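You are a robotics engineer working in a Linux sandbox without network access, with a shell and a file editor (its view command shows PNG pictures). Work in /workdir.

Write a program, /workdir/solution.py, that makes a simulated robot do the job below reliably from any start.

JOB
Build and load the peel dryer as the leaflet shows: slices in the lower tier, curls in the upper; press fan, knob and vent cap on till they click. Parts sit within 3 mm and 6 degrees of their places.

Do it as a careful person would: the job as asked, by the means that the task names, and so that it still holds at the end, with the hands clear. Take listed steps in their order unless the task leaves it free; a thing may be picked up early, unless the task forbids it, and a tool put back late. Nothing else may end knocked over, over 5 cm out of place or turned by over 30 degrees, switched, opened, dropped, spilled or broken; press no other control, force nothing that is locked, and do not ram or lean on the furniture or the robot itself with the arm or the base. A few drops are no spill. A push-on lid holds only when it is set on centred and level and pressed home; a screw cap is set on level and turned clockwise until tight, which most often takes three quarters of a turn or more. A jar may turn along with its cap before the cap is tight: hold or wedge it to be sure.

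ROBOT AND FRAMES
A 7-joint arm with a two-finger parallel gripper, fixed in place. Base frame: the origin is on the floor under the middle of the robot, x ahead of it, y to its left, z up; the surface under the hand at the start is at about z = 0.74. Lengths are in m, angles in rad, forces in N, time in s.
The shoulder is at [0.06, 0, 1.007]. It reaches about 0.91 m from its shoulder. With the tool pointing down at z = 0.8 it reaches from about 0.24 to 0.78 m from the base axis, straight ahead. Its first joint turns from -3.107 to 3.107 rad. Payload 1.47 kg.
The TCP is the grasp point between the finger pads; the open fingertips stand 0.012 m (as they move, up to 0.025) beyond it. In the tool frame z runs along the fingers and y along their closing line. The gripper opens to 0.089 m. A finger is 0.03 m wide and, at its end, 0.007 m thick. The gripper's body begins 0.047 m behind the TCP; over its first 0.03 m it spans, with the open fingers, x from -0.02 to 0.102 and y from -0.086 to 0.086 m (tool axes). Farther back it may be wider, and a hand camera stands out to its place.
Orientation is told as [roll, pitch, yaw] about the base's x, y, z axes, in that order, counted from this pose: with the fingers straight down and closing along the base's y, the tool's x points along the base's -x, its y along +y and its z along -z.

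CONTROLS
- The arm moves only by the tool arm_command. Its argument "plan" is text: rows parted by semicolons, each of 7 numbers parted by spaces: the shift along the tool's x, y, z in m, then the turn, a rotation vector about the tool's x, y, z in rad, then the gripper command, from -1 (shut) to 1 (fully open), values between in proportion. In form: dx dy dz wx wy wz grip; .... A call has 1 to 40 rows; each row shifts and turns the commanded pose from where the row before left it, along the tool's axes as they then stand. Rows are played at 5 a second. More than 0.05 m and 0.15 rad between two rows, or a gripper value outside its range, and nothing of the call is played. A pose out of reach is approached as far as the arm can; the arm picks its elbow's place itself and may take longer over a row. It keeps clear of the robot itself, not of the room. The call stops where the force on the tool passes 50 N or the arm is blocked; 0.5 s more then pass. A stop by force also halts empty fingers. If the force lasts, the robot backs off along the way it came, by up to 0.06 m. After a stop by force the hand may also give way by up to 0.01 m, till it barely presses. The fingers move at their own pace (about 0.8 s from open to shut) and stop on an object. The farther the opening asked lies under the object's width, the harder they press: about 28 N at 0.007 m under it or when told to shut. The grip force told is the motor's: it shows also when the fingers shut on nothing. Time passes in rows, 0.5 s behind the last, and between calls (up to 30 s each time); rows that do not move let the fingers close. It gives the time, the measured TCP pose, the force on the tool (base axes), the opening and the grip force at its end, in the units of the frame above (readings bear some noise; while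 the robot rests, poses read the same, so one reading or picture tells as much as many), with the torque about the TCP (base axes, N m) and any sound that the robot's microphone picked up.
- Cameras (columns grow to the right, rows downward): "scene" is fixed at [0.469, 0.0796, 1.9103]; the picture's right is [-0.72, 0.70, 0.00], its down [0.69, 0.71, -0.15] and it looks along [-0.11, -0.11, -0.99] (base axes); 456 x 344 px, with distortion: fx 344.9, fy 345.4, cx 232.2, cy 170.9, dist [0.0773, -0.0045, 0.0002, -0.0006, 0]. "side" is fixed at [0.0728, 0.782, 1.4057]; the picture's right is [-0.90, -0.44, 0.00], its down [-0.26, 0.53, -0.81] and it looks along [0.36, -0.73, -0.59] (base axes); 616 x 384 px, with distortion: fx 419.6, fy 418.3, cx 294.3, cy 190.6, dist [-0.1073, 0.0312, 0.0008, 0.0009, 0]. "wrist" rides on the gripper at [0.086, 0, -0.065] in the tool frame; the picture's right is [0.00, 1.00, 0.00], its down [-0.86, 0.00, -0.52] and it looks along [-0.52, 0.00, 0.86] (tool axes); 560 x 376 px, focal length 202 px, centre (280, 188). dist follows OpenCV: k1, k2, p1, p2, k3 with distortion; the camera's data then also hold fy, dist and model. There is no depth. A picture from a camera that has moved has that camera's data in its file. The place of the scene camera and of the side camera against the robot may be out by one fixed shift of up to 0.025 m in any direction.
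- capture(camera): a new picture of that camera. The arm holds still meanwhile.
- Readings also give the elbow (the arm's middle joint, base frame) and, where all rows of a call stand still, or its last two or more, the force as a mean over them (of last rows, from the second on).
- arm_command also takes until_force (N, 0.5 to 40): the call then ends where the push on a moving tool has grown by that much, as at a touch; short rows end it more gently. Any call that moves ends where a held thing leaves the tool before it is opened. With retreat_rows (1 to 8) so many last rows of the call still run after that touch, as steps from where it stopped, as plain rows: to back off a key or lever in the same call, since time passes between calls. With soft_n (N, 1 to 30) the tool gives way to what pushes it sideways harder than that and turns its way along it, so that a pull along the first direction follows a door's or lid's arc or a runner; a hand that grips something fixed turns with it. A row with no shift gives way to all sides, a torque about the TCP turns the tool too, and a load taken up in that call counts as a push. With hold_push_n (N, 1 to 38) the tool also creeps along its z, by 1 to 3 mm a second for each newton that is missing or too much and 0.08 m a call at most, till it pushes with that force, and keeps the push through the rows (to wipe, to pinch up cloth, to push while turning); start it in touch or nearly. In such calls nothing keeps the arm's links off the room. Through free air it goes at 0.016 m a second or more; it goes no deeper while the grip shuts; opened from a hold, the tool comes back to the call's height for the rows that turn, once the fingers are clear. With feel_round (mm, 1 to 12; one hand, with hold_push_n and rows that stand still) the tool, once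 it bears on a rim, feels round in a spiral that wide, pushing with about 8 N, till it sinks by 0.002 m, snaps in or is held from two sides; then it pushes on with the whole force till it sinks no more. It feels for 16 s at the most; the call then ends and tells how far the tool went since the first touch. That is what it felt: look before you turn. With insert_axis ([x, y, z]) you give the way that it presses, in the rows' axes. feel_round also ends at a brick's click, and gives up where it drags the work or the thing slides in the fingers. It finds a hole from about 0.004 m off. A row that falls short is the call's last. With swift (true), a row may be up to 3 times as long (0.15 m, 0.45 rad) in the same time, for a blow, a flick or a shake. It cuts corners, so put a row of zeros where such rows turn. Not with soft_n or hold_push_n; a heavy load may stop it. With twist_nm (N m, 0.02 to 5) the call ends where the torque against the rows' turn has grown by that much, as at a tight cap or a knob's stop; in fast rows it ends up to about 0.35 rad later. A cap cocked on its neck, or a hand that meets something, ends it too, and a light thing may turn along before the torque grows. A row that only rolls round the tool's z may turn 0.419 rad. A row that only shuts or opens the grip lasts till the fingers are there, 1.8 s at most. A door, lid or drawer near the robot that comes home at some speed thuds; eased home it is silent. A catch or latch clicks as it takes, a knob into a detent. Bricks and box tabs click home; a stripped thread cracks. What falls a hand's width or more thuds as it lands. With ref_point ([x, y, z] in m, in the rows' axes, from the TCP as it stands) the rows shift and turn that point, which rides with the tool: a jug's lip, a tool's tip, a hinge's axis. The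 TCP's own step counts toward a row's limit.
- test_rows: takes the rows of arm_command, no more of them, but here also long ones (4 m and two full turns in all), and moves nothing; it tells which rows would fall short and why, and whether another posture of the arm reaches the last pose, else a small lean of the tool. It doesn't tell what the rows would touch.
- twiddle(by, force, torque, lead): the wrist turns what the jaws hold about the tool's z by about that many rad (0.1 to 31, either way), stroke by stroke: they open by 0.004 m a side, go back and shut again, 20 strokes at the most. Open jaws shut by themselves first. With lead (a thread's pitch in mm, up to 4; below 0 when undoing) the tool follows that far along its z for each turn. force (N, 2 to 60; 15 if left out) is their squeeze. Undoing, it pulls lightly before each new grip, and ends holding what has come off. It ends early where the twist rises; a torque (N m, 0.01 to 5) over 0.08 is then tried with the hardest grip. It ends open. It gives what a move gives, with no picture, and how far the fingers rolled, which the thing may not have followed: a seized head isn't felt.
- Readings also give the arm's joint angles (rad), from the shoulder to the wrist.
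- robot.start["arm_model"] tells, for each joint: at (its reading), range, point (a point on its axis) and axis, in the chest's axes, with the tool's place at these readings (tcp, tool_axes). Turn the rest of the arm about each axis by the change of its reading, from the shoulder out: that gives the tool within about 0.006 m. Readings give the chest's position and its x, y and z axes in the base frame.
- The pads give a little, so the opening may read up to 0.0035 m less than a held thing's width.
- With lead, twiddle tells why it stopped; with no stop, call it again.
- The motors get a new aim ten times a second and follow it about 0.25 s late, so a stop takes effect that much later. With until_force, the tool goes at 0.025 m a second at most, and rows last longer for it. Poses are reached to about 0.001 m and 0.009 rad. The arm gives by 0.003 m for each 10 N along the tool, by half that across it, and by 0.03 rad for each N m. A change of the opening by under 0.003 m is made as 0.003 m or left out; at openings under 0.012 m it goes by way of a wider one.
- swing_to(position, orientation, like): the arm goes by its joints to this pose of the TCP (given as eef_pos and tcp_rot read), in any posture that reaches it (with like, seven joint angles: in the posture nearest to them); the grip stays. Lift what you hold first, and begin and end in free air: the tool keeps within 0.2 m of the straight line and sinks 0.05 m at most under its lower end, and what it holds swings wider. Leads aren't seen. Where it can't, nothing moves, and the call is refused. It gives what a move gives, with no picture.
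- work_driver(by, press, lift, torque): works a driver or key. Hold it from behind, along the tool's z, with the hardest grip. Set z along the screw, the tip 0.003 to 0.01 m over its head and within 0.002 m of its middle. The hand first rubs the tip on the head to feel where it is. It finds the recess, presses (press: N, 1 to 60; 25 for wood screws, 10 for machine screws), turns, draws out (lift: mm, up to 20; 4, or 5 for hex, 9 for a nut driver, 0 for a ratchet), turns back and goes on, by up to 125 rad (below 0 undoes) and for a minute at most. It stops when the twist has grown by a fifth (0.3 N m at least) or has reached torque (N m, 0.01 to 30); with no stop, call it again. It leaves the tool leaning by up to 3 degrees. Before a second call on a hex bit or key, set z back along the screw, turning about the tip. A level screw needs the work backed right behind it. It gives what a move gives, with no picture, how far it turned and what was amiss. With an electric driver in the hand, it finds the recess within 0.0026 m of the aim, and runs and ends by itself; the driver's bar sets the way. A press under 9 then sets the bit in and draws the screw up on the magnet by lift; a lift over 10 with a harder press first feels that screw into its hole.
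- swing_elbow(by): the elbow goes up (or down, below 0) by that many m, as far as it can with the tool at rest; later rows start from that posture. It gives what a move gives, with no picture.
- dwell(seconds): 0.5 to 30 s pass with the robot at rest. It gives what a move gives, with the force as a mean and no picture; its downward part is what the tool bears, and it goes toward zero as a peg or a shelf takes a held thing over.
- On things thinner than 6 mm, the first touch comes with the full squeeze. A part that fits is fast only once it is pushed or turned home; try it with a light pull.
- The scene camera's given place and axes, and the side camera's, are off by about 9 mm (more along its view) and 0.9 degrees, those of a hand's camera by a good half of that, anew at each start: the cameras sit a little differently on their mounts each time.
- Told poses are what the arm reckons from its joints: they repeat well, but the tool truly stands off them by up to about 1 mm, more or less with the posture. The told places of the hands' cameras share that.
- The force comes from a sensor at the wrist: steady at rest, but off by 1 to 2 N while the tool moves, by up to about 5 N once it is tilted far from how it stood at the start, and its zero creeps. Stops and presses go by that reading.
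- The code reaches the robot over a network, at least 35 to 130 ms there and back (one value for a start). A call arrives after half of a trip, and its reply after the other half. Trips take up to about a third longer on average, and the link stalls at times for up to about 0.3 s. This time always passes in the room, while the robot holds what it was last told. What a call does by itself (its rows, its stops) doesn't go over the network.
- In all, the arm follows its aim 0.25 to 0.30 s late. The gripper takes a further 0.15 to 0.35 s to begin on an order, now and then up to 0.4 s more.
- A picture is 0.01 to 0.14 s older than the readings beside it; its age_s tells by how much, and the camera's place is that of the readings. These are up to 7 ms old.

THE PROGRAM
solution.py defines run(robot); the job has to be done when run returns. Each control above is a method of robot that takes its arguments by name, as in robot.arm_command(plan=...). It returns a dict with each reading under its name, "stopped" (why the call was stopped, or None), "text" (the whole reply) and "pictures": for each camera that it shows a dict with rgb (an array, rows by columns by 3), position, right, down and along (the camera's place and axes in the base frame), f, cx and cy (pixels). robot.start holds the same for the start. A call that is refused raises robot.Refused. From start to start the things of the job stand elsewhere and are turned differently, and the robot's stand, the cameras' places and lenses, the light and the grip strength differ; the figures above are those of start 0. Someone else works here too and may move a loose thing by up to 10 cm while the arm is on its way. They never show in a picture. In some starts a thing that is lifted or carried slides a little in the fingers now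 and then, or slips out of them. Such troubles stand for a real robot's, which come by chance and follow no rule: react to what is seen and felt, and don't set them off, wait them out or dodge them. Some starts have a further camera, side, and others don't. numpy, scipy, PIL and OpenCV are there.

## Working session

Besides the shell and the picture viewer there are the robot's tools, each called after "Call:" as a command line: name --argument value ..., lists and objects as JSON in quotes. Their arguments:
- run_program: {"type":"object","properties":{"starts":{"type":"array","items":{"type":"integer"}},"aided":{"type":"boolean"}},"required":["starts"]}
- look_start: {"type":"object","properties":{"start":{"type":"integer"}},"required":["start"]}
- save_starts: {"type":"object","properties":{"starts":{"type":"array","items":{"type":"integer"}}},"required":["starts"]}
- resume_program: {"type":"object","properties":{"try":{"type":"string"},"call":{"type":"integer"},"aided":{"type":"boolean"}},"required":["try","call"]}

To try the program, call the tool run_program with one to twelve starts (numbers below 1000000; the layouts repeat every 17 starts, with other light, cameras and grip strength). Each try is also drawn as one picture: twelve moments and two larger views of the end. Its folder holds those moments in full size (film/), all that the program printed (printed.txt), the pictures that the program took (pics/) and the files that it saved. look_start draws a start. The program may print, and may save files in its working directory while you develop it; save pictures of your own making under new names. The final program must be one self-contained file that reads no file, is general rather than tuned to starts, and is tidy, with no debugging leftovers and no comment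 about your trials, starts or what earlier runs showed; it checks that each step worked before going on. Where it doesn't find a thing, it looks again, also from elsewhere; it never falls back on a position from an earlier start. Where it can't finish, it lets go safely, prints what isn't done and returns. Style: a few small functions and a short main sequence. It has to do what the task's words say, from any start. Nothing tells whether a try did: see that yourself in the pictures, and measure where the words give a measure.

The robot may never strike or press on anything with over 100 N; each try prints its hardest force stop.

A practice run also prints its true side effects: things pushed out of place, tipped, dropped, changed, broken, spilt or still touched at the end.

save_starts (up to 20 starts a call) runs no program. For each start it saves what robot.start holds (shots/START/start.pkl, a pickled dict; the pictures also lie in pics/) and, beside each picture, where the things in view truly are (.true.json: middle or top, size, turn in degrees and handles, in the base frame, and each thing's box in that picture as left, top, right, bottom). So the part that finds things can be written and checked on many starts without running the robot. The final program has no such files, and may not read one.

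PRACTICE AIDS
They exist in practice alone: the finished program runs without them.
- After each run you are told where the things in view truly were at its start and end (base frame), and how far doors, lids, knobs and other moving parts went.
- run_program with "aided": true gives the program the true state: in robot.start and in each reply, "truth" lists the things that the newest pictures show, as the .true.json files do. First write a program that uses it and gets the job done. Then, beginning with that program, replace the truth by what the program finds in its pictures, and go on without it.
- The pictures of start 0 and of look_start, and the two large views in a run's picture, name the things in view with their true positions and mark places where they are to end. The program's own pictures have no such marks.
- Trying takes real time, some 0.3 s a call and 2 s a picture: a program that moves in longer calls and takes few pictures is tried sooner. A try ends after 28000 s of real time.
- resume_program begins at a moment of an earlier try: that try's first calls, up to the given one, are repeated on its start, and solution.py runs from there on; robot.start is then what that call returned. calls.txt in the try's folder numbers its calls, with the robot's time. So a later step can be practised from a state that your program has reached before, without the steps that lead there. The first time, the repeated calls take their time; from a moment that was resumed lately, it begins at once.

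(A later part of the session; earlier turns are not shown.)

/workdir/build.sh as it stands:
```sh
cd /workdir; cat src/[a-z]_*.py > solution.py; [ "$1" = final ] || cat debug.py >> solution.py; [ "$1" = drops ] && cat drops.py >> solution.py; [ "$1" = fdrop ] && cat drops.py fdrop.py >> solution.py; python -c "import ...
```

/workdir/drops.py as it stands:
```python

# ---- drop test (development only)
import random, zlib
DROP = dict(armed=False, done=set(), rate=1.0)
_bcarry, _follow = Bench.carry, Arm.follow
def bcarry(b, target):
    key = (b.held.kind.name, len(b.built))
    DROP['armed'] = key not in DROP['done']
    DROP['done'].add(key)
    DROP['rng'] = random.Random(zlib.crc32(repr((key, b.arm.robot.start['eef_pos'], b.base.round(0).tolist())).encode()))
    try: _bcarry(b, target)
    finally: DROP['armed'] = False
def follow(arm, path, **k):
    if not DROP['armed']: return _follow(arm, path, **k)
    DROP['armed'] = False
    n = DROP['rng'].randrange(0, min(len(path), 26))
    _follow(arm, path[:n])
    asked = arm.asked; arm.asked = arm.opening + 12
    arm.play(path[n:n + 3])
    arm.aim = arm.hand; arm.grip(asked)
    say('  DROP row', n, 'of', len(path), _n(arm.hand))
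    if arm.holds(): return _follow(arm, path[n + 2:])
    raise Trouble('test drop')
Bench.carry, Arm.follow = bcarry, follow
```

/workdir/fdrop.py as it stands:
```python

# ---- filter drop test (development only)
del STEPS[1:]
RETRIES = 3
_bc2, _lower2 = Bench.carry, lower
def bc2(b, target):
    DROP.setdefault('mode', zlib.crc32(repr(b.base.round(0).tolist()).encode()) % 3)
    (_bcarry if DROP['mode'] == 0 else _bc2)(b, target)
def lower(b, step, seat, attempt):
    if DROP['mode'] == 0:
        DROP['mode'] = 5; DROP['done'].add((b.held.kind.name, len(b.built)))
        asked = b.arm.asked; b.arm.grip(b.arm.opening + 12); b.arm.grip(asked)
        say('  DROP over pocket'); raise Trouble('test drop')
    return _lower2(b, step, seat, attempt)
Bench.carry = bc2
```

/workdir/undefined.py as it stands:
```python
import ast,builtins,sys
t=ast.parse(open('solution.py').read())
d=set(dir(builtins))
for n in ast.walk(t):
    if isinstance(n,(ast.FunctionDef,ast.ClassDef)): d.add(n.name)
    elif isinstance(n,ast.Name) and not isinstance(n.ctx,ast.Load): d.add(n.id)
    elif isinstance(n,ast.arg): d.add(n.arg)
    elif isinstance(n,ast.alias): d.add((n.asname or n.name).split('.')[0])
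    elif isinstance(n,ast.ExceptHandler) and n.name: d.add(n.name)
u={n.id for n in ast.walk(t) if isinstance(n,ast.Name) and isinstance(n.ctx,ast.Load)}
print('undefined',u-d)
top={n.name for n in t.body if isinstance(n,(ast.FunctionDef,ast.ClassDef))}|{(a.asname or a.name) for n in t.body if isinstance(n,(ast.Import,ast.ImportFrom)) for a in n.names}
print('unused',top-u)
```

```bash
cd /workdir && sh build.sh final && python undefined.py; awk 'length>135' src/*.py | head; wc -l solution.py; cp solution.py old/final_f.py; rm -rf old/src_v15; cp -r src old/src_v15; tail -40 runs/079_start229/log.txt; ls runs/079_start229 runs/079_start229/pics | tail -30
```

```text
undefined set()
unused {'run'}
1508 solution.py
      move (0.5,) {'until_force': 2.5} False left [0.7, 1.7, -1.2] F [0.4, 0.3, 1.4]
      move (1,) {'until_force': 12} True left [0.3, 0.1, 0.1] F [0.0, -0.2, 0.4]
      move (1,) {'until_force': 12} True left [1.0, -0.9, -0.2] F [-1.1, 1.3, 0.4]
      move (1,) {'until_force': 12} True left [-0.1, 0.3, -0.1] F [-0.3, 0.8, 0.2]
      move (1,) {'until_force': 12} True left [-0.1, 0.1, -0.0] F [0.3, -0.1, 0.2]
      move (1,) {'until_force': 12} True left [-0.7, -0.3, -0.4] F [-0.1, 0.3, 1.9]
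      move (1,) {'until_force': 12} True left [-0.5, 0.0, -1.3] F [-0.6, 0.1, 3.3]
      heard None stopped stopped in row 9: the force on the tool changed by as much as was asked; the commanded pose now lies on the row's line, as far along as the tool got [0.4, 0.6, 0.2] [0.06, 0.01, -0.02]
      move (0.6,) {'until_force': 3} False left [-0.2, 0.0, -8.5] F [0.4, 0.6, 0.2]
      move (0.8,) {'until_force': 16} True left [-0.4, -0.3, -6.1] F [-4.0, -2.6, 9.4]
    lower 0 True [0.8, 0.1, 24.0, -0.4, -0.3, 0.0]
  let_go call 95
      grip 17 -> 16.7 0.0
  press_home call 98
      grip 0 -> 0.0 22.1
      move (5,) {'until_force': 5} True left [0.3, -0.2, -0.3] F [0.2, -0.1, 0.4]
      heard None stopped stopped in row 17: the force on the tool changed by as much as was asked; the commanded pose now lies on the row's line, as far along as the tool got [0.3, 0.0, 0.9] [-0.01, 0.08, -0.01]
      move (0.8,) {'until_force': 4} False left [0.3, -0.3, -27.4] F [0.3, 0.0, 0.9]
      move (0.8,) {} True left [-0.1, 0.0, -1.5] F [-0.8, -0.7, 3.8]
      move (0.8,) {} True left [-0.3, 0.1, -3.0] F [-1.3, -1.1, 5.0]
      move (0.8,) {} True left [-0.9, 0.1, -4.5] F [-1.7, -1.7, 8.7]
      move (0.8,) {} True left [-1.1, 0.2, -5.8] F [-1.9, -1.3, 9.7]
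      move (0.8,) {} True left [-0.9, -0.4, -5.5] F [-0.9, -1.0, 9.9]
      move (0.8,) {} True left [-1.5, -0.5, -6.2] F [-1.5, -1.0, 10.3]
      move (0.8,) {} True left [-1.9, -0.6, -6.3] F [-1.6, -1.1, 10.3]
      move (0.8,) {} True left [-1.7, 0.3, -5.8] F [-1.8, -1.1, 10.0]
      move (0.8,) {} True left [-1.4, 0.1, -6.1] F [-1.4, -0.9, 9.9]
      move (0.8,) {} True left [-1.7, 0.1, -5.7] F [-1.8, -1.2, 10.2]
      move (0.8,) {} True left [-1.8, -0.4, -5.3] F [-1.4, -1.1, 9.6]
      move (0.8,) {} True left [-1.7, -0.2, -4.8] F [-1.7, -0.6, 10.1]
      move (0.8,) {} True left [-2.0, -0.5, -5.4] F [-1.9, -1.0, 10.4]
      move (0.8,) {} True left [-1.0, -0.6, -4.4] F [-0.5, -0.4, 8.7]
      move (0.8,) {} True left [-1.2, -0.7, -5.3] F [-0.7, -0.3, 10.1]
      move (0.8,) {} True left [-1.3, -0.8, -4.5] F [-0.9, 0.1, 9.9]
      move (0.8,) {} True left [-1.5, -0.7, -5.1] F [-1.2, 0.1, 10.3]
      move (0.8,) {} True left [-1.6, -0.8, -4.2] F [-1.2, -0.2, 9.9]
      move (0.8,) {} True left [-2.0, -0.9, -4.7] F [-1.6, -1.1, 9.9]
      grip 60 -> 59.6 0.1
  pressed True  max 10.4
    pic 21 call 127 t 436.2 [557.6, 354.0, 887.8, -0.1, 28.6, 143.9]
139_wrist.json
139_wrist.png
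142_wrist.json
142_wrist.png
145_wrist.json
145_wrist.png
149_wrist.json
149_wrist.png
153_wrist.json
153_wrist.png
174_wrist.json
174_wrist.png
177_wrist.json
177_wrist.png
180_wrist.json
180_wrist.png
184_wrist.json
184_wrist.png
187_wrist.json
187_wrist.png
190_wrist.json
190_wrist.png
194_wrist.json
194_wrist.png
203_wrist.json
203_wrist.png
206_wrist.json
206_wrist.png
252_wrist.json
252_wrist.png
```

```bash
cd /workdir && sed -n 1,420p solution.py
```

```text
"""Builds and loads the peel dryer, guided by the hand camera and by touch.

Lengths are in mm. A pose is a 4x4 matrix. The hand's frame has z up along the fingers, y along their closing
line and the camera on its -x side; a part's frame lies at the middle of its underside.
"""
from contextlib import suppress
from copy import copy
from dataclasses import dataclass, field
from functools import cache
from itertools import combinations_with_replacement, islice, product
from math import cos, sin

import cv2
import numpy as np
from numpy import pi, radians
from numpy.linalg import inv, norm
from scipy.ndimage import maximum_filter1d, minimum_filter1d
from scipy.optimize import least_squares
from scipy.spatial.transform import Rotation

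TABLE = 740.0
SHOULDER = np.array([60.0, 0.0])


class Trouble(Exception):
    """A step did not work."""


# ---------------------------------------------------------------- geometry

def pose(x=0.0, y=0.0, z=0.0, roll=0.0, pitch=0.0, yaw=0.0):
    a, b, c, d, e, f = cos(roll), sin(roll), cos(pitch), sin(pitch), cos(yaw), sin(yaw)
    return np.array([[e * c, e * d * b - f * a, e * d * a + f * b, x], [f * c, f * d * b + e * a, f * d * a - e * b, y],
                     [-d, c * b, c * a, z], [0, 0, 0, 1]])


def numbers(T):
    """The six arguments of pose() that give T."""
    return np.r_[T[:3, 3], Rotation.from_matrix(T[:3, :3]).as_euler("xyz")]


def apply(T, points):
    return np.asarray(points, float) @ T[:3, :3].T + T[:3, 3]


def bearing(T):
    return np.arctan2(T[1, 3] - SHOULDER[1], T[0, 3] - SHOULDER[0])


def angle(A, B):
    return np.arccos(np.clip(((A[:3, :3] * B[:3, :3]).sum() - 1) / 2, -1, 1))


def apart(A, B):
    return norm(A[:2, 3] - B[:2, 3])


def distance(A, B):
    return norm(A[:3, 3] - B[:3, 3])


def twist(A, B):
    """The shift and the rotation vector that lead from A to B, in A's axes."""
    change = inv(A) @ B
    return np.r_[change[:3, 3], Rotation.from_matrix(change[:3, :3]).as_rotvec()]


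def between(A, B, pace):
    """Poses on the straight way from A to B, at most pace mm apart, without A."""
    change, poses = twist(A, B), []
    count = int(max(distance(A, B) / pace, angle(A, B) / min(0.05, pace / 80))) + 1
    for k in range(1, count + 1):
        T = pose(*change[:3] * k / count)
        T[:3, :3] = Rotation.from_rotvec(change[3:] * k / count).as_matrix()
        poses.append(A @ T)
    return poses


def leaning(T, tilts, count):
    """T tilted about its point 10 mm up, by each of the tilts in count directions."""
    return [T @ pose(z=10, roll=tilt * np.cos(a), pitch=tilt * np.sin(a)) @ pose(z=-10)
            for tilt in tilts for a in np.arange(count) * 2 * pi / count]


def levelled(T):
    return pose(*apply(T, [0, 0, 10]), yaw=numbers(T)[5]) @ pose(z=-10)


def cheapest(options, extra):
    """Of (cost, choice) pairs, the one that is cheapest with the extra cost added."""
    best = (np.inf, None)
    for cost, choice in sorted(options, key=lambda option: option[0]):
        if cost >= best[0]:
            break
        best = min(best, (cost + extra(choice, best[0] - cost), choice), key=lambda option: option[0])
    return best


def line(a, b, count=16):
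    """Points along an edge, each followed by the edge's direction."""
    a, b = np.array(a, float), np.array(b, float)
    return np.c_[np.linspace(a, b, count + 2)[1:-1], np.tile((b - a) / norm(b - a), (count, 1))]


def frame(x, y, z):
    corners = [(x, y, z), (-x, y, z), (-x, -y, z), (x, -y, z)]
    return np.vstack([line(a, b, int(np.clip(norm(np.subtract(a, b)) / 4, 7, 24)))
                      for a, b in zip(corners, corners[1:] + corners[:1])])


def circle(radius, z, count=40):
    a = np.arange(count) * 2 * pi / count
    return np.c_[radius * np.cos(a), radius * np.sin(a), z + 0 * a, -np.sin(a), np.cos(a), 0 * a]


def box(x0, x1, y0, y1, z0, z1):
    """A convex solid: eighteen rows of planes that are negative inside."""
    return np.tile(np.c_[np.vstack([np.eye(3), -np.eye(3)]), [-x1, -y1, -z1, x0, y0, z0]], (3, 1))


def drum(radius, z0, z1):
    return np.vstack([np.c_[circle(1, 0, 16)[:, :3], np.full(16, -radius)], [0, 0, 1, -z1], [0, 0, -1, z0]])


def walls(outer, inner, z0, z1):
    return [box(inner, outer, -outer, outer, z0, z1) @ pose(yaw=k * pi / 2) for k in range(4)]


def moved(solids, T):
    return list(np.reshape(solids, (-1, 18, 4)) @ inv(T))


def nearby(solids, points, margin):
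    """The solids that come within the margin of the box round the points."""
    solids, low, high = np.reshape(solids, (-1, 18, 4)), points.min(axis=0), points.max(axis=0)
    gaps = solids @ np.r_[(low + high) / 2, 1] - np.abs(solids[..., :3]) @ (high - low) / 2
    return solids[gaps.max(axis=1) < margin]


def clearance(points, solids, most=30):
    solids = nearby(solids, points, most).astype(np.float32)
    return (solids[..., :3] @ points.T.astype(np.float32) + solids[..., 3:]).max(axis=1).min(initial=most)


def hidden(points, eye, solids):
    """Which points the solids hide from the eye."""
    solids = nearby(solids, np.vstack([points, eye]), 0)
    here, there = solids[..., :3] @ points.T + solids[..., 3:] + 0.4, solids @ np.r_[eye, 1][:, None] + 0.4
    crossing = here / (here - there - 1e-9)
    return (np.where(there < here, crossing, 0).max(axis=1) < np.where(there >= here, crossing, 1).min(axis=1)).any(axis=0)


def fingertip(opening):
    """How far the fingertips stand beyond the grasp point."""
    return np.sqrt(55 ** 2 - (opening / 2 - 9) ** 2) - 30


def hand_solids(opening):
    """What hides things from the camera: the fingers and the gripper's body."""
    low, half = -fingertip(opening), opening / 2
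    finger = [box(-17, 17, half, half + 9, low - 2, 20), box(-17, 17, half, half + 16, low + 5, 45),
              box(-22, 22, half, half + 45, low + 42, 90)]
    return finger + moved(finger, pose(yaw=pi)) + [box(-48, 22, -86, 86, 47, 60)]


def shell(x0, x1, y0, y1, z0, z1, pitch):
    """Points on the faces of a box."""
    axes = [np.linspace(a, b, int((b - a) / pitch) + 2) for a, b in ((x0, x1), (y0, y1), (z0, z1))]
    points = np.array(list(product(*axes)))
    return points[((points == [x0, y0, z0]) | (points == [x1, y1, z1])).any(axis=1)]


@cache
def hand_points(opening):
    """Points on the fingers, the gripper's body and the wrist."""
    low, half = -fingertip(opening), opening / 2
    finger = np.vstack([shell(-15, 15, half, half + 7, low, low + 7, 3.5), shell(-15, 15, half, half + 13.3, low + 7, low + 38, 6),
                        shell(-19, 19, half + 8, half + 42, low + 38, 50, 12)])
    return np.vstack([finger, finger * [1, -1, 1], shell(-102, 20, -86, 86, 47, 77, 22), shell(-55, 55, -55, 55, 77, 280, 50)])


# ---------------------------------------------------------------- the parts

def green(r, g, b):
    return g > 1.15 * np.maximum(r, b)


def blue(r, g, b):
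    return (b > 1.4 * r) & (b > 1.15 * g)


def orange(r, g, b):
    return (b < 0.4 * r) & (g < 0.64 * r)


def amber(r, g, b):
    return (b < 0.6 * r) & (g > 0.62 * r) & (g < 0.88 * r) & (r > 0.6)


def yellow(r, g, b):
    return (b < 0.42 * r) & (g > 0.76 * r)


def grey(r, g, b):
    return np.minimum(np.minimum(r, g), b) > 0.7 * np.maximum(np.maximum(r, g), b)


def white(r, g, b):
    return grey(r, g, b) & (g > 0.6)


def dark(r, g, b):
    return grey(r, g, b) & (g < 0.6)


@dataclass(eq=False)
class Kind:
    """A part's looks and shape.

    rings: show only in its silhouette. fine: edges that show only from near by. outline: the level edge that is searched for.
    patch: points of its colour, of which this share must show it. period: the turn after which it looks the same, 0 if it is round.
    tilt: the least tilt that a fit can tell. upright: the part's own frame, if this is how it looks when it has fallen over.
    favour: what its edges count for against those of a plainer look. lookalikes: turns that leave its outline nearly the same.
    """
    name: str
    edges: list
    solids: list
    colour: object
    patch: np.ndarray
    rings: list = ()
    fine: list = ()
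    outline: np.ndarray = None
    period: float = 0.0
    count: int = 1
    share: float = 0.8
    tilt: float = 0.14
    upright: np.ndarray = field(default_factory=pose)
    favour: float = 1.0
    lookalikes: list = ()

    def __post_init__(self):
        self.outline = [*self.edges, *self.rings][0] if self.outline is None else self.outline
        self.edges, self.rings, self.fine = (np.vstack([np.zeros((0, 6)), *part]) for part in (self.edges, self.rings, self.fine))
        points = np.vstack([self.edges, self.rings])[:, :3]
        self.radius, self.bounds = norm(points[:, :2], axis=1).max(), np.vstack([points[::3], points[::3] * [1, 1, 0]])
        self.turns = [pose(yaw=yaw) for yaw in np.arange(0, 2 * pi - 0.01, self.period or pi / 12)]

    def fallen(self, upright, edges, patch, **more):
        """How the part looks in another attitude; the edges are given in its own frame."""
        rings, *edges = (np.c_[apply(upright, part[:, :3]), part[:, 3:] @ upright[:3, :3].T] for part in (self.rings, *edges))
        return Kind(f"fallen {self.name}", edges, moved(self.solids, upright), self.colour, patch, [rings],
                    share=self.share, upright=upright, **more)

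    def inverted(self, height, edges, patch):
        return self.fallen(pose(z=height, roll=pi), edges, patch, favour=1.12)

    def lying(self, radius, middle, half, edges, period):
        return self.fallen(pose(-middle, 0, radius, pitch=pi / 2), edges, frame(half / 2, radius / 2, 1.8 * radius),
                           outline=frame(half, radius, radius), period=period)


BASE = Kind("base", [np.vstack([frame(70, 70, 72), frame(64, 64, 72)]), frame(58, 58, 20.6)],
            walls(70, 64, 0, 72) + walls(64, 58, 0, 48) + [box(-70, 70, -118, -70, 0, 26), box(70, 86, -29, 29, 0, 36)],
            grey, frame(67, 67, 72), period=pi / 2)
PANEL = Kind("panel", [line((-70, -118, 26), (70, -118, 26), 30), *(line((x, -118, 26), (x, -72, 26), 10) for x in (-70, 70))],
             walls(70, 64, 0, 72), grey, np.vstack([line((-60, y, 26), (60, y, 26)) for y in (-85, -110)]))
LEAFLET = Kind("leaflet", [line((0, -210, 5), (0, 210, 5), 80), *(line((0, y, 5), (153, y, 260), 40) for y in (-210, 210))],
               [np.vstack([box(0, 200, -210, 210, 0, 260)[1:], [-0.857, 0, 0.515, -2.6]])],
               white, line((12, -200, 5), (12, 200, 5), 40), period=pi)
FILTER = Kind("filter", [frame(4, 25, 54), *(line((x, y, 14), (x, y, 54), 6) for x in (4, -4) for y in (25, -25)),
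                         *(line((-3.5, y, 0), (3.5, y, 0), 7) for y in (25, -25))],
              [box(-4, 4, -25, 25, 0, 54)], yellow, frame(1.5, 21, 54), period=pi,
              lookalikes=[pose(z=27, roll=roll) @ pose(z=-27) for roll in (pi / 2, -pi / 2)])
KNOB = Kind("knob", [circle(12.5, 17)], [drum(13, 0, 17)], orange, np.vstack([circle(3, 17), circle(8, 17)]),
            rings=[circle(12.5, 17), circle(13.6, 0.5)])
FAN = Kind("fan", [circle(29.2, 1.5), circle(8.9, 20.7, 20)], [drum(9, 0, 20.7), drum(28, 0, 1.5)], blue, circle(20, 2))
GUARD = Kind("guard", [frame(63, 63, 3), circle(9, 15.5, 20)], [box(-63, 63, -63, 63, 0, 3), drum(9, 3, 15.5)],
             dark, frame(60, 60, 3),
             fine=[circle(3.15, 2.7, 4) + [x, y, 0, 0, 0, 0] for x, y in product((-49.5, -31.5, -13.5, 13.5, 31.5, 49.5), repeat=2)],
             period=pi / 2, tilt=0.03)
TIER = Kind("tier", [np.vstack([frame(70, 70, 40), frame(64, 64, 40)]), circle(8, 30, 20), frame(70, 70, 6)],
            walls(70, 64, 6, 40) + [box(-64, 64, -64, 64, 0, 7), box(-60, 60, -1.5, 1.5, 7, 15), box(-1.5, 1.5, -60, 60, 7, 15),
                                    drum(8, 7, 30)],
            green, frame(67, 67, 40), period=pi / 2, count=2, tilt=0.03)
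SLICE = Kind("slice", [circle(22.4, 8.2)], [drum(24.5, 0, 8)], amber, np.vstack([circle(8, 8), circle(16, 8)]),
             rings=[circle(24.3, 8), circle(24.3, 0)], count=4)
CURL = Kind("curl", [circle(14.6, 20.3)], [drum(20, 0, 20.3)], orange, circle(18.5, 16),
            rings=[circle(np.sqrt(20.1 ** 2 - (z - 10.3) ** 2), z) for z in np.linspace(0, 20.6, 5)], count=4, share=0.4, tilt=0.23)
LID = Kind("lid", [frame(70, 70, 9.5), circle(16, 22), circle(12.4, 22)], [box(-70, 70, -70, 70, 0, 9.5), drum(16, 9, 22)], white,
           circle(14.2, 22), period=pi / 2, tilt=0.03)
CAP = Kind("cap", [], [drum(19, 9, 20), drum(11.5, 0, 9)], green, circle(14.5, 20), rings=[circle(19, 17.8), circle(19, 9)])
LOOSE = [FILTER, KNOB, FAN, GUARD, TIER, SLICE, CURL, LID, CAP]
SEATED = {SLICE: Kind("slice in the tier's shade", [circle(24, 8.2)], SLICE.solids, amber, SLICE.patch), CURL: CURL}
HOLDER = [box(-10, 10, -34, 34, 0, 14)]


@dataclass
class Grip:
    """How a part is gripped.

    width: across the grip. tips: height of the fingertips on the part. offsets, spins, rises: the shifts, turns and
    changes of height that may be used. corners: further shifts for a part that is steeply tilted.
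    pinch: how far under its width the fingers shut, which is little for food.
    """
    width: float
    tips: float
    offsets: tuple = (0,)
    spins: tuple = tuple(np.arange(24) * pi / 12)
    rises: tuple = (0, 2)
    corners: tuple = ()
    pinch: float = 8.0

    def __post_init__(self):
        self.soft = self.pinch < 4


GRIPS = {FILTER: Grip(8, 45, spins=(pi / 2, -pi / 2), rises=(0, 2, -12), corners=(21, -21)),
         KNOB: Grip(27, 5), FAN: Grip(18, 12), GUARD: Grip(18, 5), TIER: Grip(16, 17.5), LID: Grip(32, 12), CAP: Grip(38, 11),
         SLICE: Grip(49, 1.5, (11, -11), pinch=2), CURL: Grip(39.5, 6.5, (7, -7), pinch=2)}
FALLEN = {
    FILTER: {Kind("fallen filter", [frame(27, 25, 8), frame(27, 25, 0)], [box(-27, 27, -25, 25, 0, 8)],
                  yellow, line((20, -18, 8), (20, 18, 8)), period=2 * pi, tilt=0.06,
                  upright=pose(-27, 0, 4, pitch=pi / 2)): Grip(50, 2, (0, 17, -17), (0, pi))},
    KNOB: {KNOB.inverted(17, [circle(13.3, 0), circle(3.2, 0)], circle(8, 17)): Grip(27, 4),
           KNOB.lying(13.3, 8.5, 8.5, [circle(12.5, 17), circle(13.3, 0)], pi): Grip(27, 4, (0, 6, -6), (0, pi))},
    FAN: {FAN.inverted(20.7, [circle(29.2, 0), circle(3.2, 0, 20)], circle(15, 20.7)): Grip(58, 10)},
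    CURL: {CURL.lying(20, 10.3, 10.3, [circle(16, 20.3), circle(16, 0.3)], pi): Grip(39.5, 6, (0, 4, -4), (0, pi), pinch=2)},
    CAP: {CAP.inverted(20, [circle(19, 9), circle(11.5, 0)], circle(15.5, 11)): Grip(38, 2),
          CAP.lying(19, 13.5, 4.5, [circle(19, 9), circle(11.5, 0)], 2 * pi): Grip(38, 7, (0, 6, -6), (0, pi))}}
GRIPS.update(pair for forms in FALLEN.values() for pair in forms.items())


@dataclass
class Step:
    """Where a part goes.

    seats: places in the base's frame. entry: how far above its seat the part first meets the dryer.
    fall: how far above its seat it is let go. way: the stages by which it is rocked into its opening.
    top: where it is pressed home. clicks: whether it clicks then. lean: how far the hand may lean as it sets the part in.
    """
    kind: Kind
    seats: list
    entry: float
    fall: float = 0.0
    way: list = ()
    top: tuple = ()
    clicks: bool = False
    lean: float = pi / 2

    def __post_init__(self):
        self.soft, self.forms = GRIPS[self.kind].soft, (self.kind, *FALLEN.get(self.kind, ()))


def quarters(z):
    return [pose(x, y, z) for x in (31, -31) for y in (31, -31)]


def rocked(x, y, stages):
    """Poses that lead a part's corner (x, y) in first, from its shift (dx, dy, dz) and the part's tilt in degrees."""
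    return [pose(x + dx, y + dy, dz, -radians(roll), radians(pitch)) @ pose(-x, -y) for dx, dy, dz, roll, pitch in stages]


INTO_POCKET = rocked(4, 25, [(-2, -3, 4, 5, 9), (-2, -3, -1.8, 5, 9), (0.8, -3, -2, 5, 9), (0.8, -3, -3, 5, 0),
                             (0.3, 0, -3, 5, 0), (0.3, 0, -3, 0, 0), (0.2, 0, -4.2, 0, 0)])
INTO_FRAME = rocked(63, 63, [(-3, -3, 5, 4, 4), (-3, -3, -3, 4, 4), (1.3, 1.3, -3, 4, 4),
                             (1.2, 1.2, -3.6, 0, 0), (-0.4, -0.4, -4.2, 0, 0)])

STEPS = [Step(FILTER, [pose(78.7, 0, 6)], 32, fall=22, way=INTO_POCKET, top=(9.6, 0, 54), lean=0.4),
         Step(KNOB, [pose(38, -97, 27)], 9, top=(0, 0, 17), clicks=True),
         Step(FAN, [pose(z=24.5)], 9.5, top=(0, 0, 21), clicks=True),
         Step(GUARD, [pose(z=48)], 24, way=INTO_FRAME),
         Step(TIER, [pose(z=66)], 6, way=INTO_FRAME),
         Step(SLICE, quarters(73), 9, fall=8),
         Step(TIER, [pose(z=100)], 6, way=INTO_FRAME),
         Step(CURL, quarters(107), 8, fall=3),
         Step(LID, [pose(z=134)], 6, way=INTO_FRAME),
         Step(CAP, [pose(z=148)], 8, top=(0, 0, 20), clicks=True)]


# ---------------------------------------------------------------- seeing

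FAINT = 0.3
SURE = 0.45
TRUST = 0.75


class Camera:
    """Where the camera sits on the hand, and what white looks like to it."""
    def __init__(self):
        self.mount = pose(-86.35, 0, 64.45, pitch=radians(-31.15)) @ pose(roll=pi, yaw=pi / 2)
        self.white = np.full(3, 0.7, np.float32)


@dataclass(eq=False)
class Thing:
    kind: Kind
    pose: np.ndarray
    score: float = 1.0

    def solids(self):
        return moved(self.kind.solids, self.pose)


def sample(image, uv):
    uv = uv.astype(np.float32)
    return cv2.remap(image, uv[..., 0], uv[..., 1], cv2.INTER_CUBIC, borderMode=cv2.BORDER_REPLICATE)


def grain(image, faint=0.12):
    """Per pixel, the cosine and sine of twice the edge's direction, fading where the edge is faint."""
    soft = cv2.GaussianBlur(np.log(np.maximum(image, 0) + 0.1), (0, 0), 0.6)
    gx, gy = cv2.Sobel(soft, -1, 1, 0, scale=0.25), cv2.Sobel(soft, -1, 0, 1, scale=0.25)
    xx, xy, yy = (gx * gx).sum(-1), (gx * gy).sum(-1), (gy * gy).sum(-1)
    return np.dstack([yy - xx, -2 * xy]) / (xx + yy + faint ** 2)[..., None]


def doubled(direction):
    angle = 2 * np.arctan2(direction[:, 1], direction[:, 0])
    return np.c_[np.cos(angle), np.sin(angle)]
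```

```bash
cd /workdir && sed -n 420,800p solution.py
```

```text
class View:
    """One picture, with the hand's pose and the solids that may hide things in it."""
    def __init__(self, camera, picture, hand, solids):
        self.camera, self.hand, self.solids = camera, hand, solids
        self.image = picture["rgb"].astype(np.float32) / 255
        self.focal, self.centre = picture["f"], np.array([picture["cx"], picture["cy"]])
        self.light, self.grain = self.image ** 2.2, grain(self.image)

    def behind(self, solids):
        view = copy(self)
        view.solids = self.solids + solids
        return view

    def in_hand(self, solids):
        view = copy(self)
        view.hand, view.solids = np.eye(4), solids
        return view

    def project(self, points):
        seen = apply(inv(self.hand @ self.camera.mount), points)
        return seen[..., :2] / np.maximum(seen[..., 2:], 1) * self.focal + self.centre

    def inside(self, uv):
        return ((uv > 4) & (uv < np.array(self.image.shape[1::-1]) - 5)).all(axis=-1)

    def colours(self, points):
        return sample(self.image, self.project(points)) / self.camera.white

    def sees(self, points, solids=()):
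        eye = (self.hand @ self.camera.mount)[:3, 3]
        return self.inside(self.project(points)) & ~hidden(points, eye, [*self.solids, *solids])

    def shows(self, kind, T):
        """What share of the part's outline is in sight."""
        return self.sees(apply(T, kind.outline[:, :3])).mean()

    def tints(self, colour, points):
        """For each of the points that is in sight, whether it has the colour."""
        return colour(*self.colours(points[None])[0].T)[self.sees(points)]

    def trace(self, kind, T):
        """The edge points of a part at T that are in sight, their pixels and their directions."""
        edges = np.vstack([kind.edges, kind.fine]) if distance(T, self.hand) < 270 else kind.edges
        edges = edges[self.sees(apply(T, edges[:, :3]), moved(kind.solids, T))]
        if len(kind.rings):
            pixels = self.project(apply(T, kind.rings[:, :3])).astype(np.float32)
            hull = kind.rings[cv2.convexHull(pixels, returnPoints=False)[:, 0], :3]
            way = np.r_[0, np.cumsum(norm(np.diff(hull, axis=0, append=hull[:1]), axis=1))]
            stops = np.arange(40) * way[-1] / 40
            here, ahead, behind = (np.array([np.interp(stops + shift, way[:-1], c, period=way[-1]) for c in hull.T]).T
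                                   for shift in (0, 1.5, -1.5))
            edges = np.vstack([edges, np.c_[here, ahead - behind][self.sees(apply(T, here))]])
        uv = self.project(apply(T, edges[:, :3]))
        along = self.project(apply(T, edges[:, :3] + 0.1 * edges[:, 3:])) - uv
        return edges[:, :3], uv, along / (norm(along, axis=1, keepdims=True) + 1e-9)

    def marks(self, kind, T, window):
        """Edge points of the part, the picture's strongest edge near each, and that edge's normal."""
        points, uv, along = self.trace(kind, T)
        across, steps = along[:, ::-1] * [1, -1], np.arange(-window - 1, window + 1.1, 0.25)
        if not len(uv):
            return points, uv, across
        probe = uv[:, None] + steps[:, None] * across[:, None]
        profile = sum(sample(self.light, probe + k * along[:, None]) for k in (-1, 0, 1)) / 3
        contrast = norm(profile[:, 6:] - profile[:, :-6], axis=-1)
        middle = contrast[:, 1:-1]
        peaks = np.where((middle >= contrast[:, 2:]) & (middle > contrast[:, :-2]), middle, 0)
        best = (peaks * np.exp(-(steps[4:-4] / window) ** 2)).argmax(axis=1)
        rows = np.arange(len(uv))
        a, b, c = (contrast[rows, best + k] for k in range(3))
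        shift = steps[best + 4] + 0.125 * (a - c) / np.minimum(a - 2 * b + c, -1e-6)
        ok = peaks[rows, best] > 0.1 * profile.mean(axis=(1, 2))
        return points[ok], (uv + shift[:, None] * across)[ok], across[ok]

    def search(self, kind, T, span):
        """Likely poses of a part within span of T, in T's plane, the best first."""
        cell = 1.0 if span + kind.radius < 100 else max(2.0, kind.radius / 55)
        size = int(kind.radius / cell) + 2
        axis = np.arange(-int(span / cell) - size, int(span / cell) + size + 1) * cell
        grid = apply(T, np.dstack([*np.meshgrid(axis, axis), np.full((len(axis),) * 2, kind.outline[0, 2])]))
        flat, valid = self.colours(grid), self.inside(self.project(grid))
        layers = [*np.moveaxis(grain(flat) * valid[..., None], -1, 0), kind.colour(*np.moveaxis(flat, -1, 0)) & valid]

        def response(layer, points, weights):
            kernel = np.zeros((2 * size + 1,) * 2, np.float32)
            np.add.at(kernel, tuple(np.rint(points[:, 1::-1] / cell).astype(int).T + size), weights / len(points))
            return cv2.filter2D(layer.astype(np.float32), -1, kernel, borderType=cv2.BORDER_CONSTANT)

        yaws, scores = np.arange(-kind.period / 2, kind.period / 2 + 1e-6, 2.5 * cell / kind.radius), []
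        for yaw in yaws:
            turn = pose(yaw=yaw)
            points, weights = apply(turn, kind.outline[:, :3]), doubled(apply(turn, kind.outline[:, 3:]))
            shape = response(layers[0], points, weights[:, 0]) + response(layers[1], points, weights[:, 1])
            scores.append(shape * np.minimum(0.15 + 2 * response(layers[2], apply(turn, kind.patch[:, :3]), 1), 1))
        best, found = np.max(scores, axis=0), []
        best[np.hypot(*np.meshgrid(axis, axis)) > span] = 0
        while len(found) < kind.count + 2 and best.max() > 0.15:
            row, column = np.unravel_index(best.argmax(), best.shape)
            found.append(T @ pose(axis[column], axis[row], yaw=yaws[np.argmax([s[row, column] for s in scores])]))
            cv2.circle(best, (int(column), int(row)), size, 0, -1)
        return found


def fit(kind, T, views, slack):
    """Settles a part's pose on its edges; slack tells how far each of the six numbers may be out."""
    x, slack = np.zeros(6), np.asarray(slack, float) + 1e-9
    for window in (4, 3, 2.5, 2, 1.5, 1.5):
        marks = [view.marks(kind, T @ pose(*x), window) for view in views]

        def misses(x):
            at = T @ pose(*x)
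            return np.concatenate([((view.project(apply(at, points)) - uv) * across).sum(axis=1)
                                   for view, (points, uv, across) in zip(views, marks)])

        miss, step = misses(x), np.zeros(6)
        J = np.array([misses(x + d) - miss for d in np.eye(6) * 1e-4]).T / 1e-4
        for _ in range(4):
            weighted = J.T / (1 + ((miss + J @ step) * 4 / window) ** 2)
            step = -np.linalg.solve(weighted @ J + np.diag(slack ** -2), weighted @ miss + x * slack ** -2)
        x = x + step
    return T @ pose(*x)


def support(kind, T, views):
    """How well the pictures bear out a part at T, from 0 to 1."""
    votes = []
    for view in views:
        _, uv, along = view.trace(kind, T)
        if len(uv):
            votes.extend((sample(view.grain, uv[None])[0] * doubled(along)).sum(axis=1))
    return np.sum(votes) / (len(votes) + 0.1 * len(kind.outline))


def likeness(kind, T, views, trust=0.0):
    """The support of the part's edges, scaled down as far as trust where its colour is missing."""
    tints = np.concatenate([view.tints(kind.colour, apply(T, kind.patch[:, :3])) for view in views])
    return kind.favour * support(kind, T, views) * min(1.0, trust + tints.sum() / (kind.share * max(len(tints), 1)))


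def settle(kind, T, views, heights=(0,), trust=0.0, tilts=(0.4,)):
    """The best fit near T: level, tried from several heights along the line of sight, or else plainly tilted."""
    def fitted(start, tilt):
        return fit(kind, start, views, [6, 6, 6 if len(views) > 1 else 1, tilt, tilt, 0.1 * bool(kind.period)])

    ray = (views[0].hand @ views[0].camera.mount - T)[:3, 3]
    fits = [fitted(pose(*ray * height / ray[2]) @ levelled(T), 0.002) for height in heights]
    starts = [T] + [T @ turn for turn in kind.lookalikes] + leaning(levelled(T), () if kind.period else tilts, 6)
    fits += [F for F in (fitted(start, kind.tilt * len(tilts)) for start in starts) if 0.5 < F[2, 2] < np.cos(kind.tilt)]
    things = [Thing(kind, F, likeness(kind, F, views, trust)) for F in fits]
    return max(things, key=lambda thing: thing.score - 0.03 * (thing.pose[2, 2] < np.cos(kind.tilt)))


def distinct(things, least=SURE):
    """The things that are seen well enough; of those that claim the same place, the best seen."""
    kept = []
    for thing in sorted(things, key=lambda thing: -thing.score):
        if thing.score > least and all(apart(thing.pose, other.pose) > min(thing.kind.radius, other.kind.radius) for other in kept):
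            kept.append(thing)
    return kept


def nearest_turn(T, like, period):
    """The pose that looks the same as T and is turned most nearly as like is."""
    turn = numbers(inv(T) @ like)[5]
    return T @ pose(yaw=np.round(turn / period) * period if period else turn)


def calibrate(camera, views, base):
    """Finds the camera's true place on the hand from views of the base, and returns the base's pose, turned as its panel shows."""
    marks, mount = [], camera.mount
    for view in views:
        fits = [fit(BASE, T, [view], [9, 9, 9, 0.03, 0.03, 0.1])
                for height in (-14, -7, 0, 7, 14) for T in view.search(BASE, base @ pose(z=height), 30)[:1]]
        best = max(fits, key=lambda T: support(BASE, T, [view]), default=base)
        if support(BASE, best, [view]) > 0.7:
            marks.append((view, *view.marks(BASE, nearest_turn(best, base, BASE.period), 1.5)))
    if len(marks) < 4:
        raise Trouble("the base is not clearly seen")

    def misses(x):
        camera.mount, at = mount @ pose(*x[:6]), base @ pose(*x[6:])
        return np.concatenate([((view.project(apply(at, points)) - uv) * across).sum(axis=1) for view, points, uv, across in marks]
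                              + [x / [6, 6, 9, 0.02, 0.02, 0.02, 50, 50, 0.01, 0.001, 0.001, 0.2]])

    x = least_squares(misses, np.zeros(12), x_scale="jac", loss="soft_l1", f_scale=0.4).x
    camera.mount, base = mount @ pose(*x[:6]), base @ pose(*x[6:])
    rim = np.vstack([view.colours(apply(base, BASE.patch[None, :, :3]))[0] for view, *_ in marks])
    camera.white = camera.white * np.median(rim, axis=0)
    views = [view.behind(moved(PANEL.solids, base)) for view, *_ in marks]
    return max((base @ turn for turn in BASE.turns), key=lambda T: likeness(PANEL, T, views))


# ---------------------------------------------------------------- moving

FIRM = 1.3


class Arm:
    """The robot's controls in terms of hand poses, with a model of its joints."""
    TOOL = np.array([-1.0, 1.0, -1.0])

    def __init__(self, robot):
        self.robot, self.asked, self.sounds = robot, 89.0, ""
        self.model = {name: np.array(value, float) for name, value in robot.start["arm_model"].items()}
        self.read(robot.start)
        self.aim = self.hand

    def read(self, reply):
        self.hand = pose(*np.multiply(reply["eef_pos"], 1000), *reply["tcp_rot"])
        self.opening, self.squeeze = reply["opening"] * 1000, reply["grasp_force"]
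        self.joints, self.force, self.stopped = np.array(reply["joint angles"]), np.array(reply["force"]), reply.get("stopped") or ""
        self.sounds += str(reply.get("heard") or "")

    def forward(self, joints):
        """The hand's pose at these joint angles, and its Jacobian."""
        R, shift, axes, points = np.eye(3), np.array(self.robot.start["chest position"]), [], []
        for axis, point, turn in zip(self.model["axis"], self.model["point"], joints - self.model["at"]):
            axes.append(R @ axis)
            points.append(R @ point + shift)
            R = R @ cv2.Rodrigues(axis * turn)[0]
            shift = points[-1] - R @ point
        T, tcp = np.eye(4), R @ self.model["tcp"] + shift
        T[:3, :3], T[:3, 3] = R @ self.model["tool_axes"].T * self.TOOL, tcp * 1000
        return T, np.c_[np.cross(axes, tcp - points), axes].T

    def joints_for(self, T, bend=0.68):
        """Joint angles that reach T well within their ranges, the elbow up and bent this much at least; None if there are none."""
        joints = np.array([bearing(T), 0.3, 0, 2.0, 0, 0.9, (bearing(T) - np.arctan2(-T[0, 1], T[1, 1])) % (2 * pi) - pi])
        for _ in range(15):
            at, J = self.forward(joints)
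            miss = np.r_[(T - at)[:3, 3] / 1000, cv2.Rodrigues(T[:3, :3] @ at[:3, :3].T)[0][:, 0]]
            if np.abs(miss).max() < 1e-4:
                low, high = self.model["range"].T + [[0.2], [-0.2]]
                low[[1, 3, 5]] = -0.6, bend, 0.25 if joints[1] < 0.6 else 0.1
                return joints if ((joints > low) & (joints < high)).all() else None
            J[:, 2] = 0
            step = np.linalg.solve(J.T @ J + 1e-4 * np.eye(7), J.T @ miss)
            joints = joints + step * min(1, 0.5 / np.abs(step).max())
        return None

    def reaches(self, *poses):
        return all(self.joints_for(T) is not None for T in poses)

    def within_reach(self, poses):
        """A list with the first of the poses that can be reached, if there is one."""
        return list(islice(filter(self.reaches, poses), 1))

    def strayed(self):
        """Whether the arm has worked itself into a posture far from the one that joints_for() gives."""
        usual = self.joints_for(self.hand)
        return usual is None or np.abs(usual - self.joints).max() > 1

    def holds(self, least=0.5):
        return self.squeeze > least and self.opening > 3

    def rest(self):
        """Lets the arm and the fingers come to a stand, and reads them."""
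        for _ in range(4):
            before = self.opening
            self.read(self.robot.dwell(seconds=0.5))
            if abs(self.opening - before) < 1:
                break

    def keeps(self):
        """Whether the fingers have the part firmly, after closing by their smallest step if they barely press."""
        self.rest()
        if not self.holds(FIRM):
            self.grip(self.asked - 3.1)
            self.rest()
        return self.holds(FIRM)

    def slid(self):
        """Whether the last call ended because the held part stirred in the fingers, though they still have it."""
        stirred = "left the tool" in self.stopped
        if stirred and not self.keeps():
            raise Trouble("the part slipped out of the fingers")
        return stirred

    def arc(self, start, end, pace):
        """The poses that the hand passes on its way by the joints, about pace mm apart."""
        a, b = self.joints if start is self.hand else self.joints_for(start), self.joints_for(end)
        count = int(max(distance(start, end), 220 * np.abs(b - a).max()) / pace) + 3
        return [self.forward(joints)[0] for joints in np.linspace(a, b, count)]

    def swing(self, T):
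        try:
            self.read(self.robot.swing_to(position=(T[:3, 3] / 1000).tolist(), orientation=numbers(T)[3:].tolist(),
                                          like=self.joints_for(T).tolist()))
            self.aim = self.hand if self.stopped else T
        except self.robot.Refused:
            self.follow(self.arc(self.hand, T, 20)[1:])
        if self.slid():
            self.move(T)
        if self.stopped:
            raise Trouble(f"the arm was stopped: {self.stopped}")

    def play(self, path, **options):
        """Makes one call that goes through the poses, one a row. Returns whether it ran to its end."""
        rows = [(*twist(A, B) * np.r_[self.TOOL / 1000, self.TOOL], self.asked / 44.5 - 1) for A, B in zip([self.aim] + path, path)]
        try:
            self.read(self.robot.arm_command(plan="; ".join(" ".join(f"{x:.6f}" for x in row) for row in rows), **options))
        except self.robot.Refused as refusal:
            raise Trouble(f"a move was refused: {refusal}") from refusal
        self.aim = self.hand if self.stopped else path[-1]
        return not self.stopped

    def follow(self, path, **options):
        """Goes through any number of poses. Returns whether it got to the last unhindered."""
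        while path:
            part = path[:40]
            if not self.play(part, **options):
                if not self.slid():
                    return False
                part = part[:1 + np.argmin([distance(T, self.hand) + 100 * angle(T, self.hand) for T in part])]
            path = path[len(part):]
        return True

    def move(self, T, pace=12, **options):
        """Goes straight to T, pace mm a row. Returns whether it got there unhindered."""
        rest, arrived = self.force, self.follow(between(self.aim, T, pace), **options)
        if norm(self.force - rest) < 2.5 and norm(rest) < 6:
            self.aim = pose(*0.25 * (self.hand - self.aim)[:3, 3]) @ self.aim
        return arrived

    def grip(self, opening):
        self.asked = float(np.clip(opening, 0, 89))
        self.play([self.aim] * 3)

    def downward(self):
        """The way down, in the tool's axes."""
        return (self.hand[2, :3] * -self.TOOL).tolist()

    def feel_round(self):
        """Pushes down lightly and circles until the held part sinks."""
        self.play([self.aim] * 3, hold_push_n=9, feel_round=4, insert_axis=self.downward())
        self.aim = self.hand


# ---------------------------------------------------------------- the bench

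class Bench:
    """What is known of the bench: the dryer so far, the loose things, and what the hand holds.

    base is the dryer's pose as its topmost frame tells it, footing that of the housing itself.
    """
    def __init__(self, robot):
        self.arm, self.camera = Arm(robot), Camera()
        self.base, self.built, self.loose, self.leaflet, self.holder, self.spots = None, [], [], [], [], []
        self.footing, self.held, self.grip, self.tried, self.rounds = None, None, None, [], 0

    def dryer(self, but=None):
        return moved([solid for thing in self.built if thing is not but for solid in thing.solids()], self.base) if self.built else []

    def obstacles(self, but=None):
        loose = [solid for thing in self.loose if thing is not but for solid in thing.solids()]
        return self.dryer() + self.leaflet + self.holder + loose

    def listed(self, kinds):
        return [thing for thing in self.loose if thing.kind in kinds]

    def look(self):
        self.arm.rest()
        picture = self.arm.robot.capture(camera="wrist")["pictures"]["wrist"]
        near = hand_solids(self.arm.opening) + (self.held.solids() if self.held else [])
        return View(self.camera, picture, self.arm.hand, moved(near, self.arm.hand) + self.leaflet)

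    def bulk(self):
        """Points on the hand and on what it holds."""
        held = [apply(self.held.pose, self.held.kind.bounds * [k, k, 1]) for k in (1, 0.65, 0.3)] if self.held else []
        return np.vstack([hand_points(self.arm.opening), *held])

    def travel(self, target):
        """Swings to the target by the lowest route that keeps clear of everything known."""
        arm, points, solids = self.arm, self.bulk(), self.obstacles() + [box(-2000, 2000, -2000, 2000, 0, TABLE + 8)]

        def raised(T, height):
            return arm.within_reach(pose(-back * np.cos(bearing(T)), -back * np.sin(bearing(T)), max(height - T[2, 3], 0)) @ T
                                    for back in (0, 40, -40, 80, -80, 120, -120, 180, 240))
```

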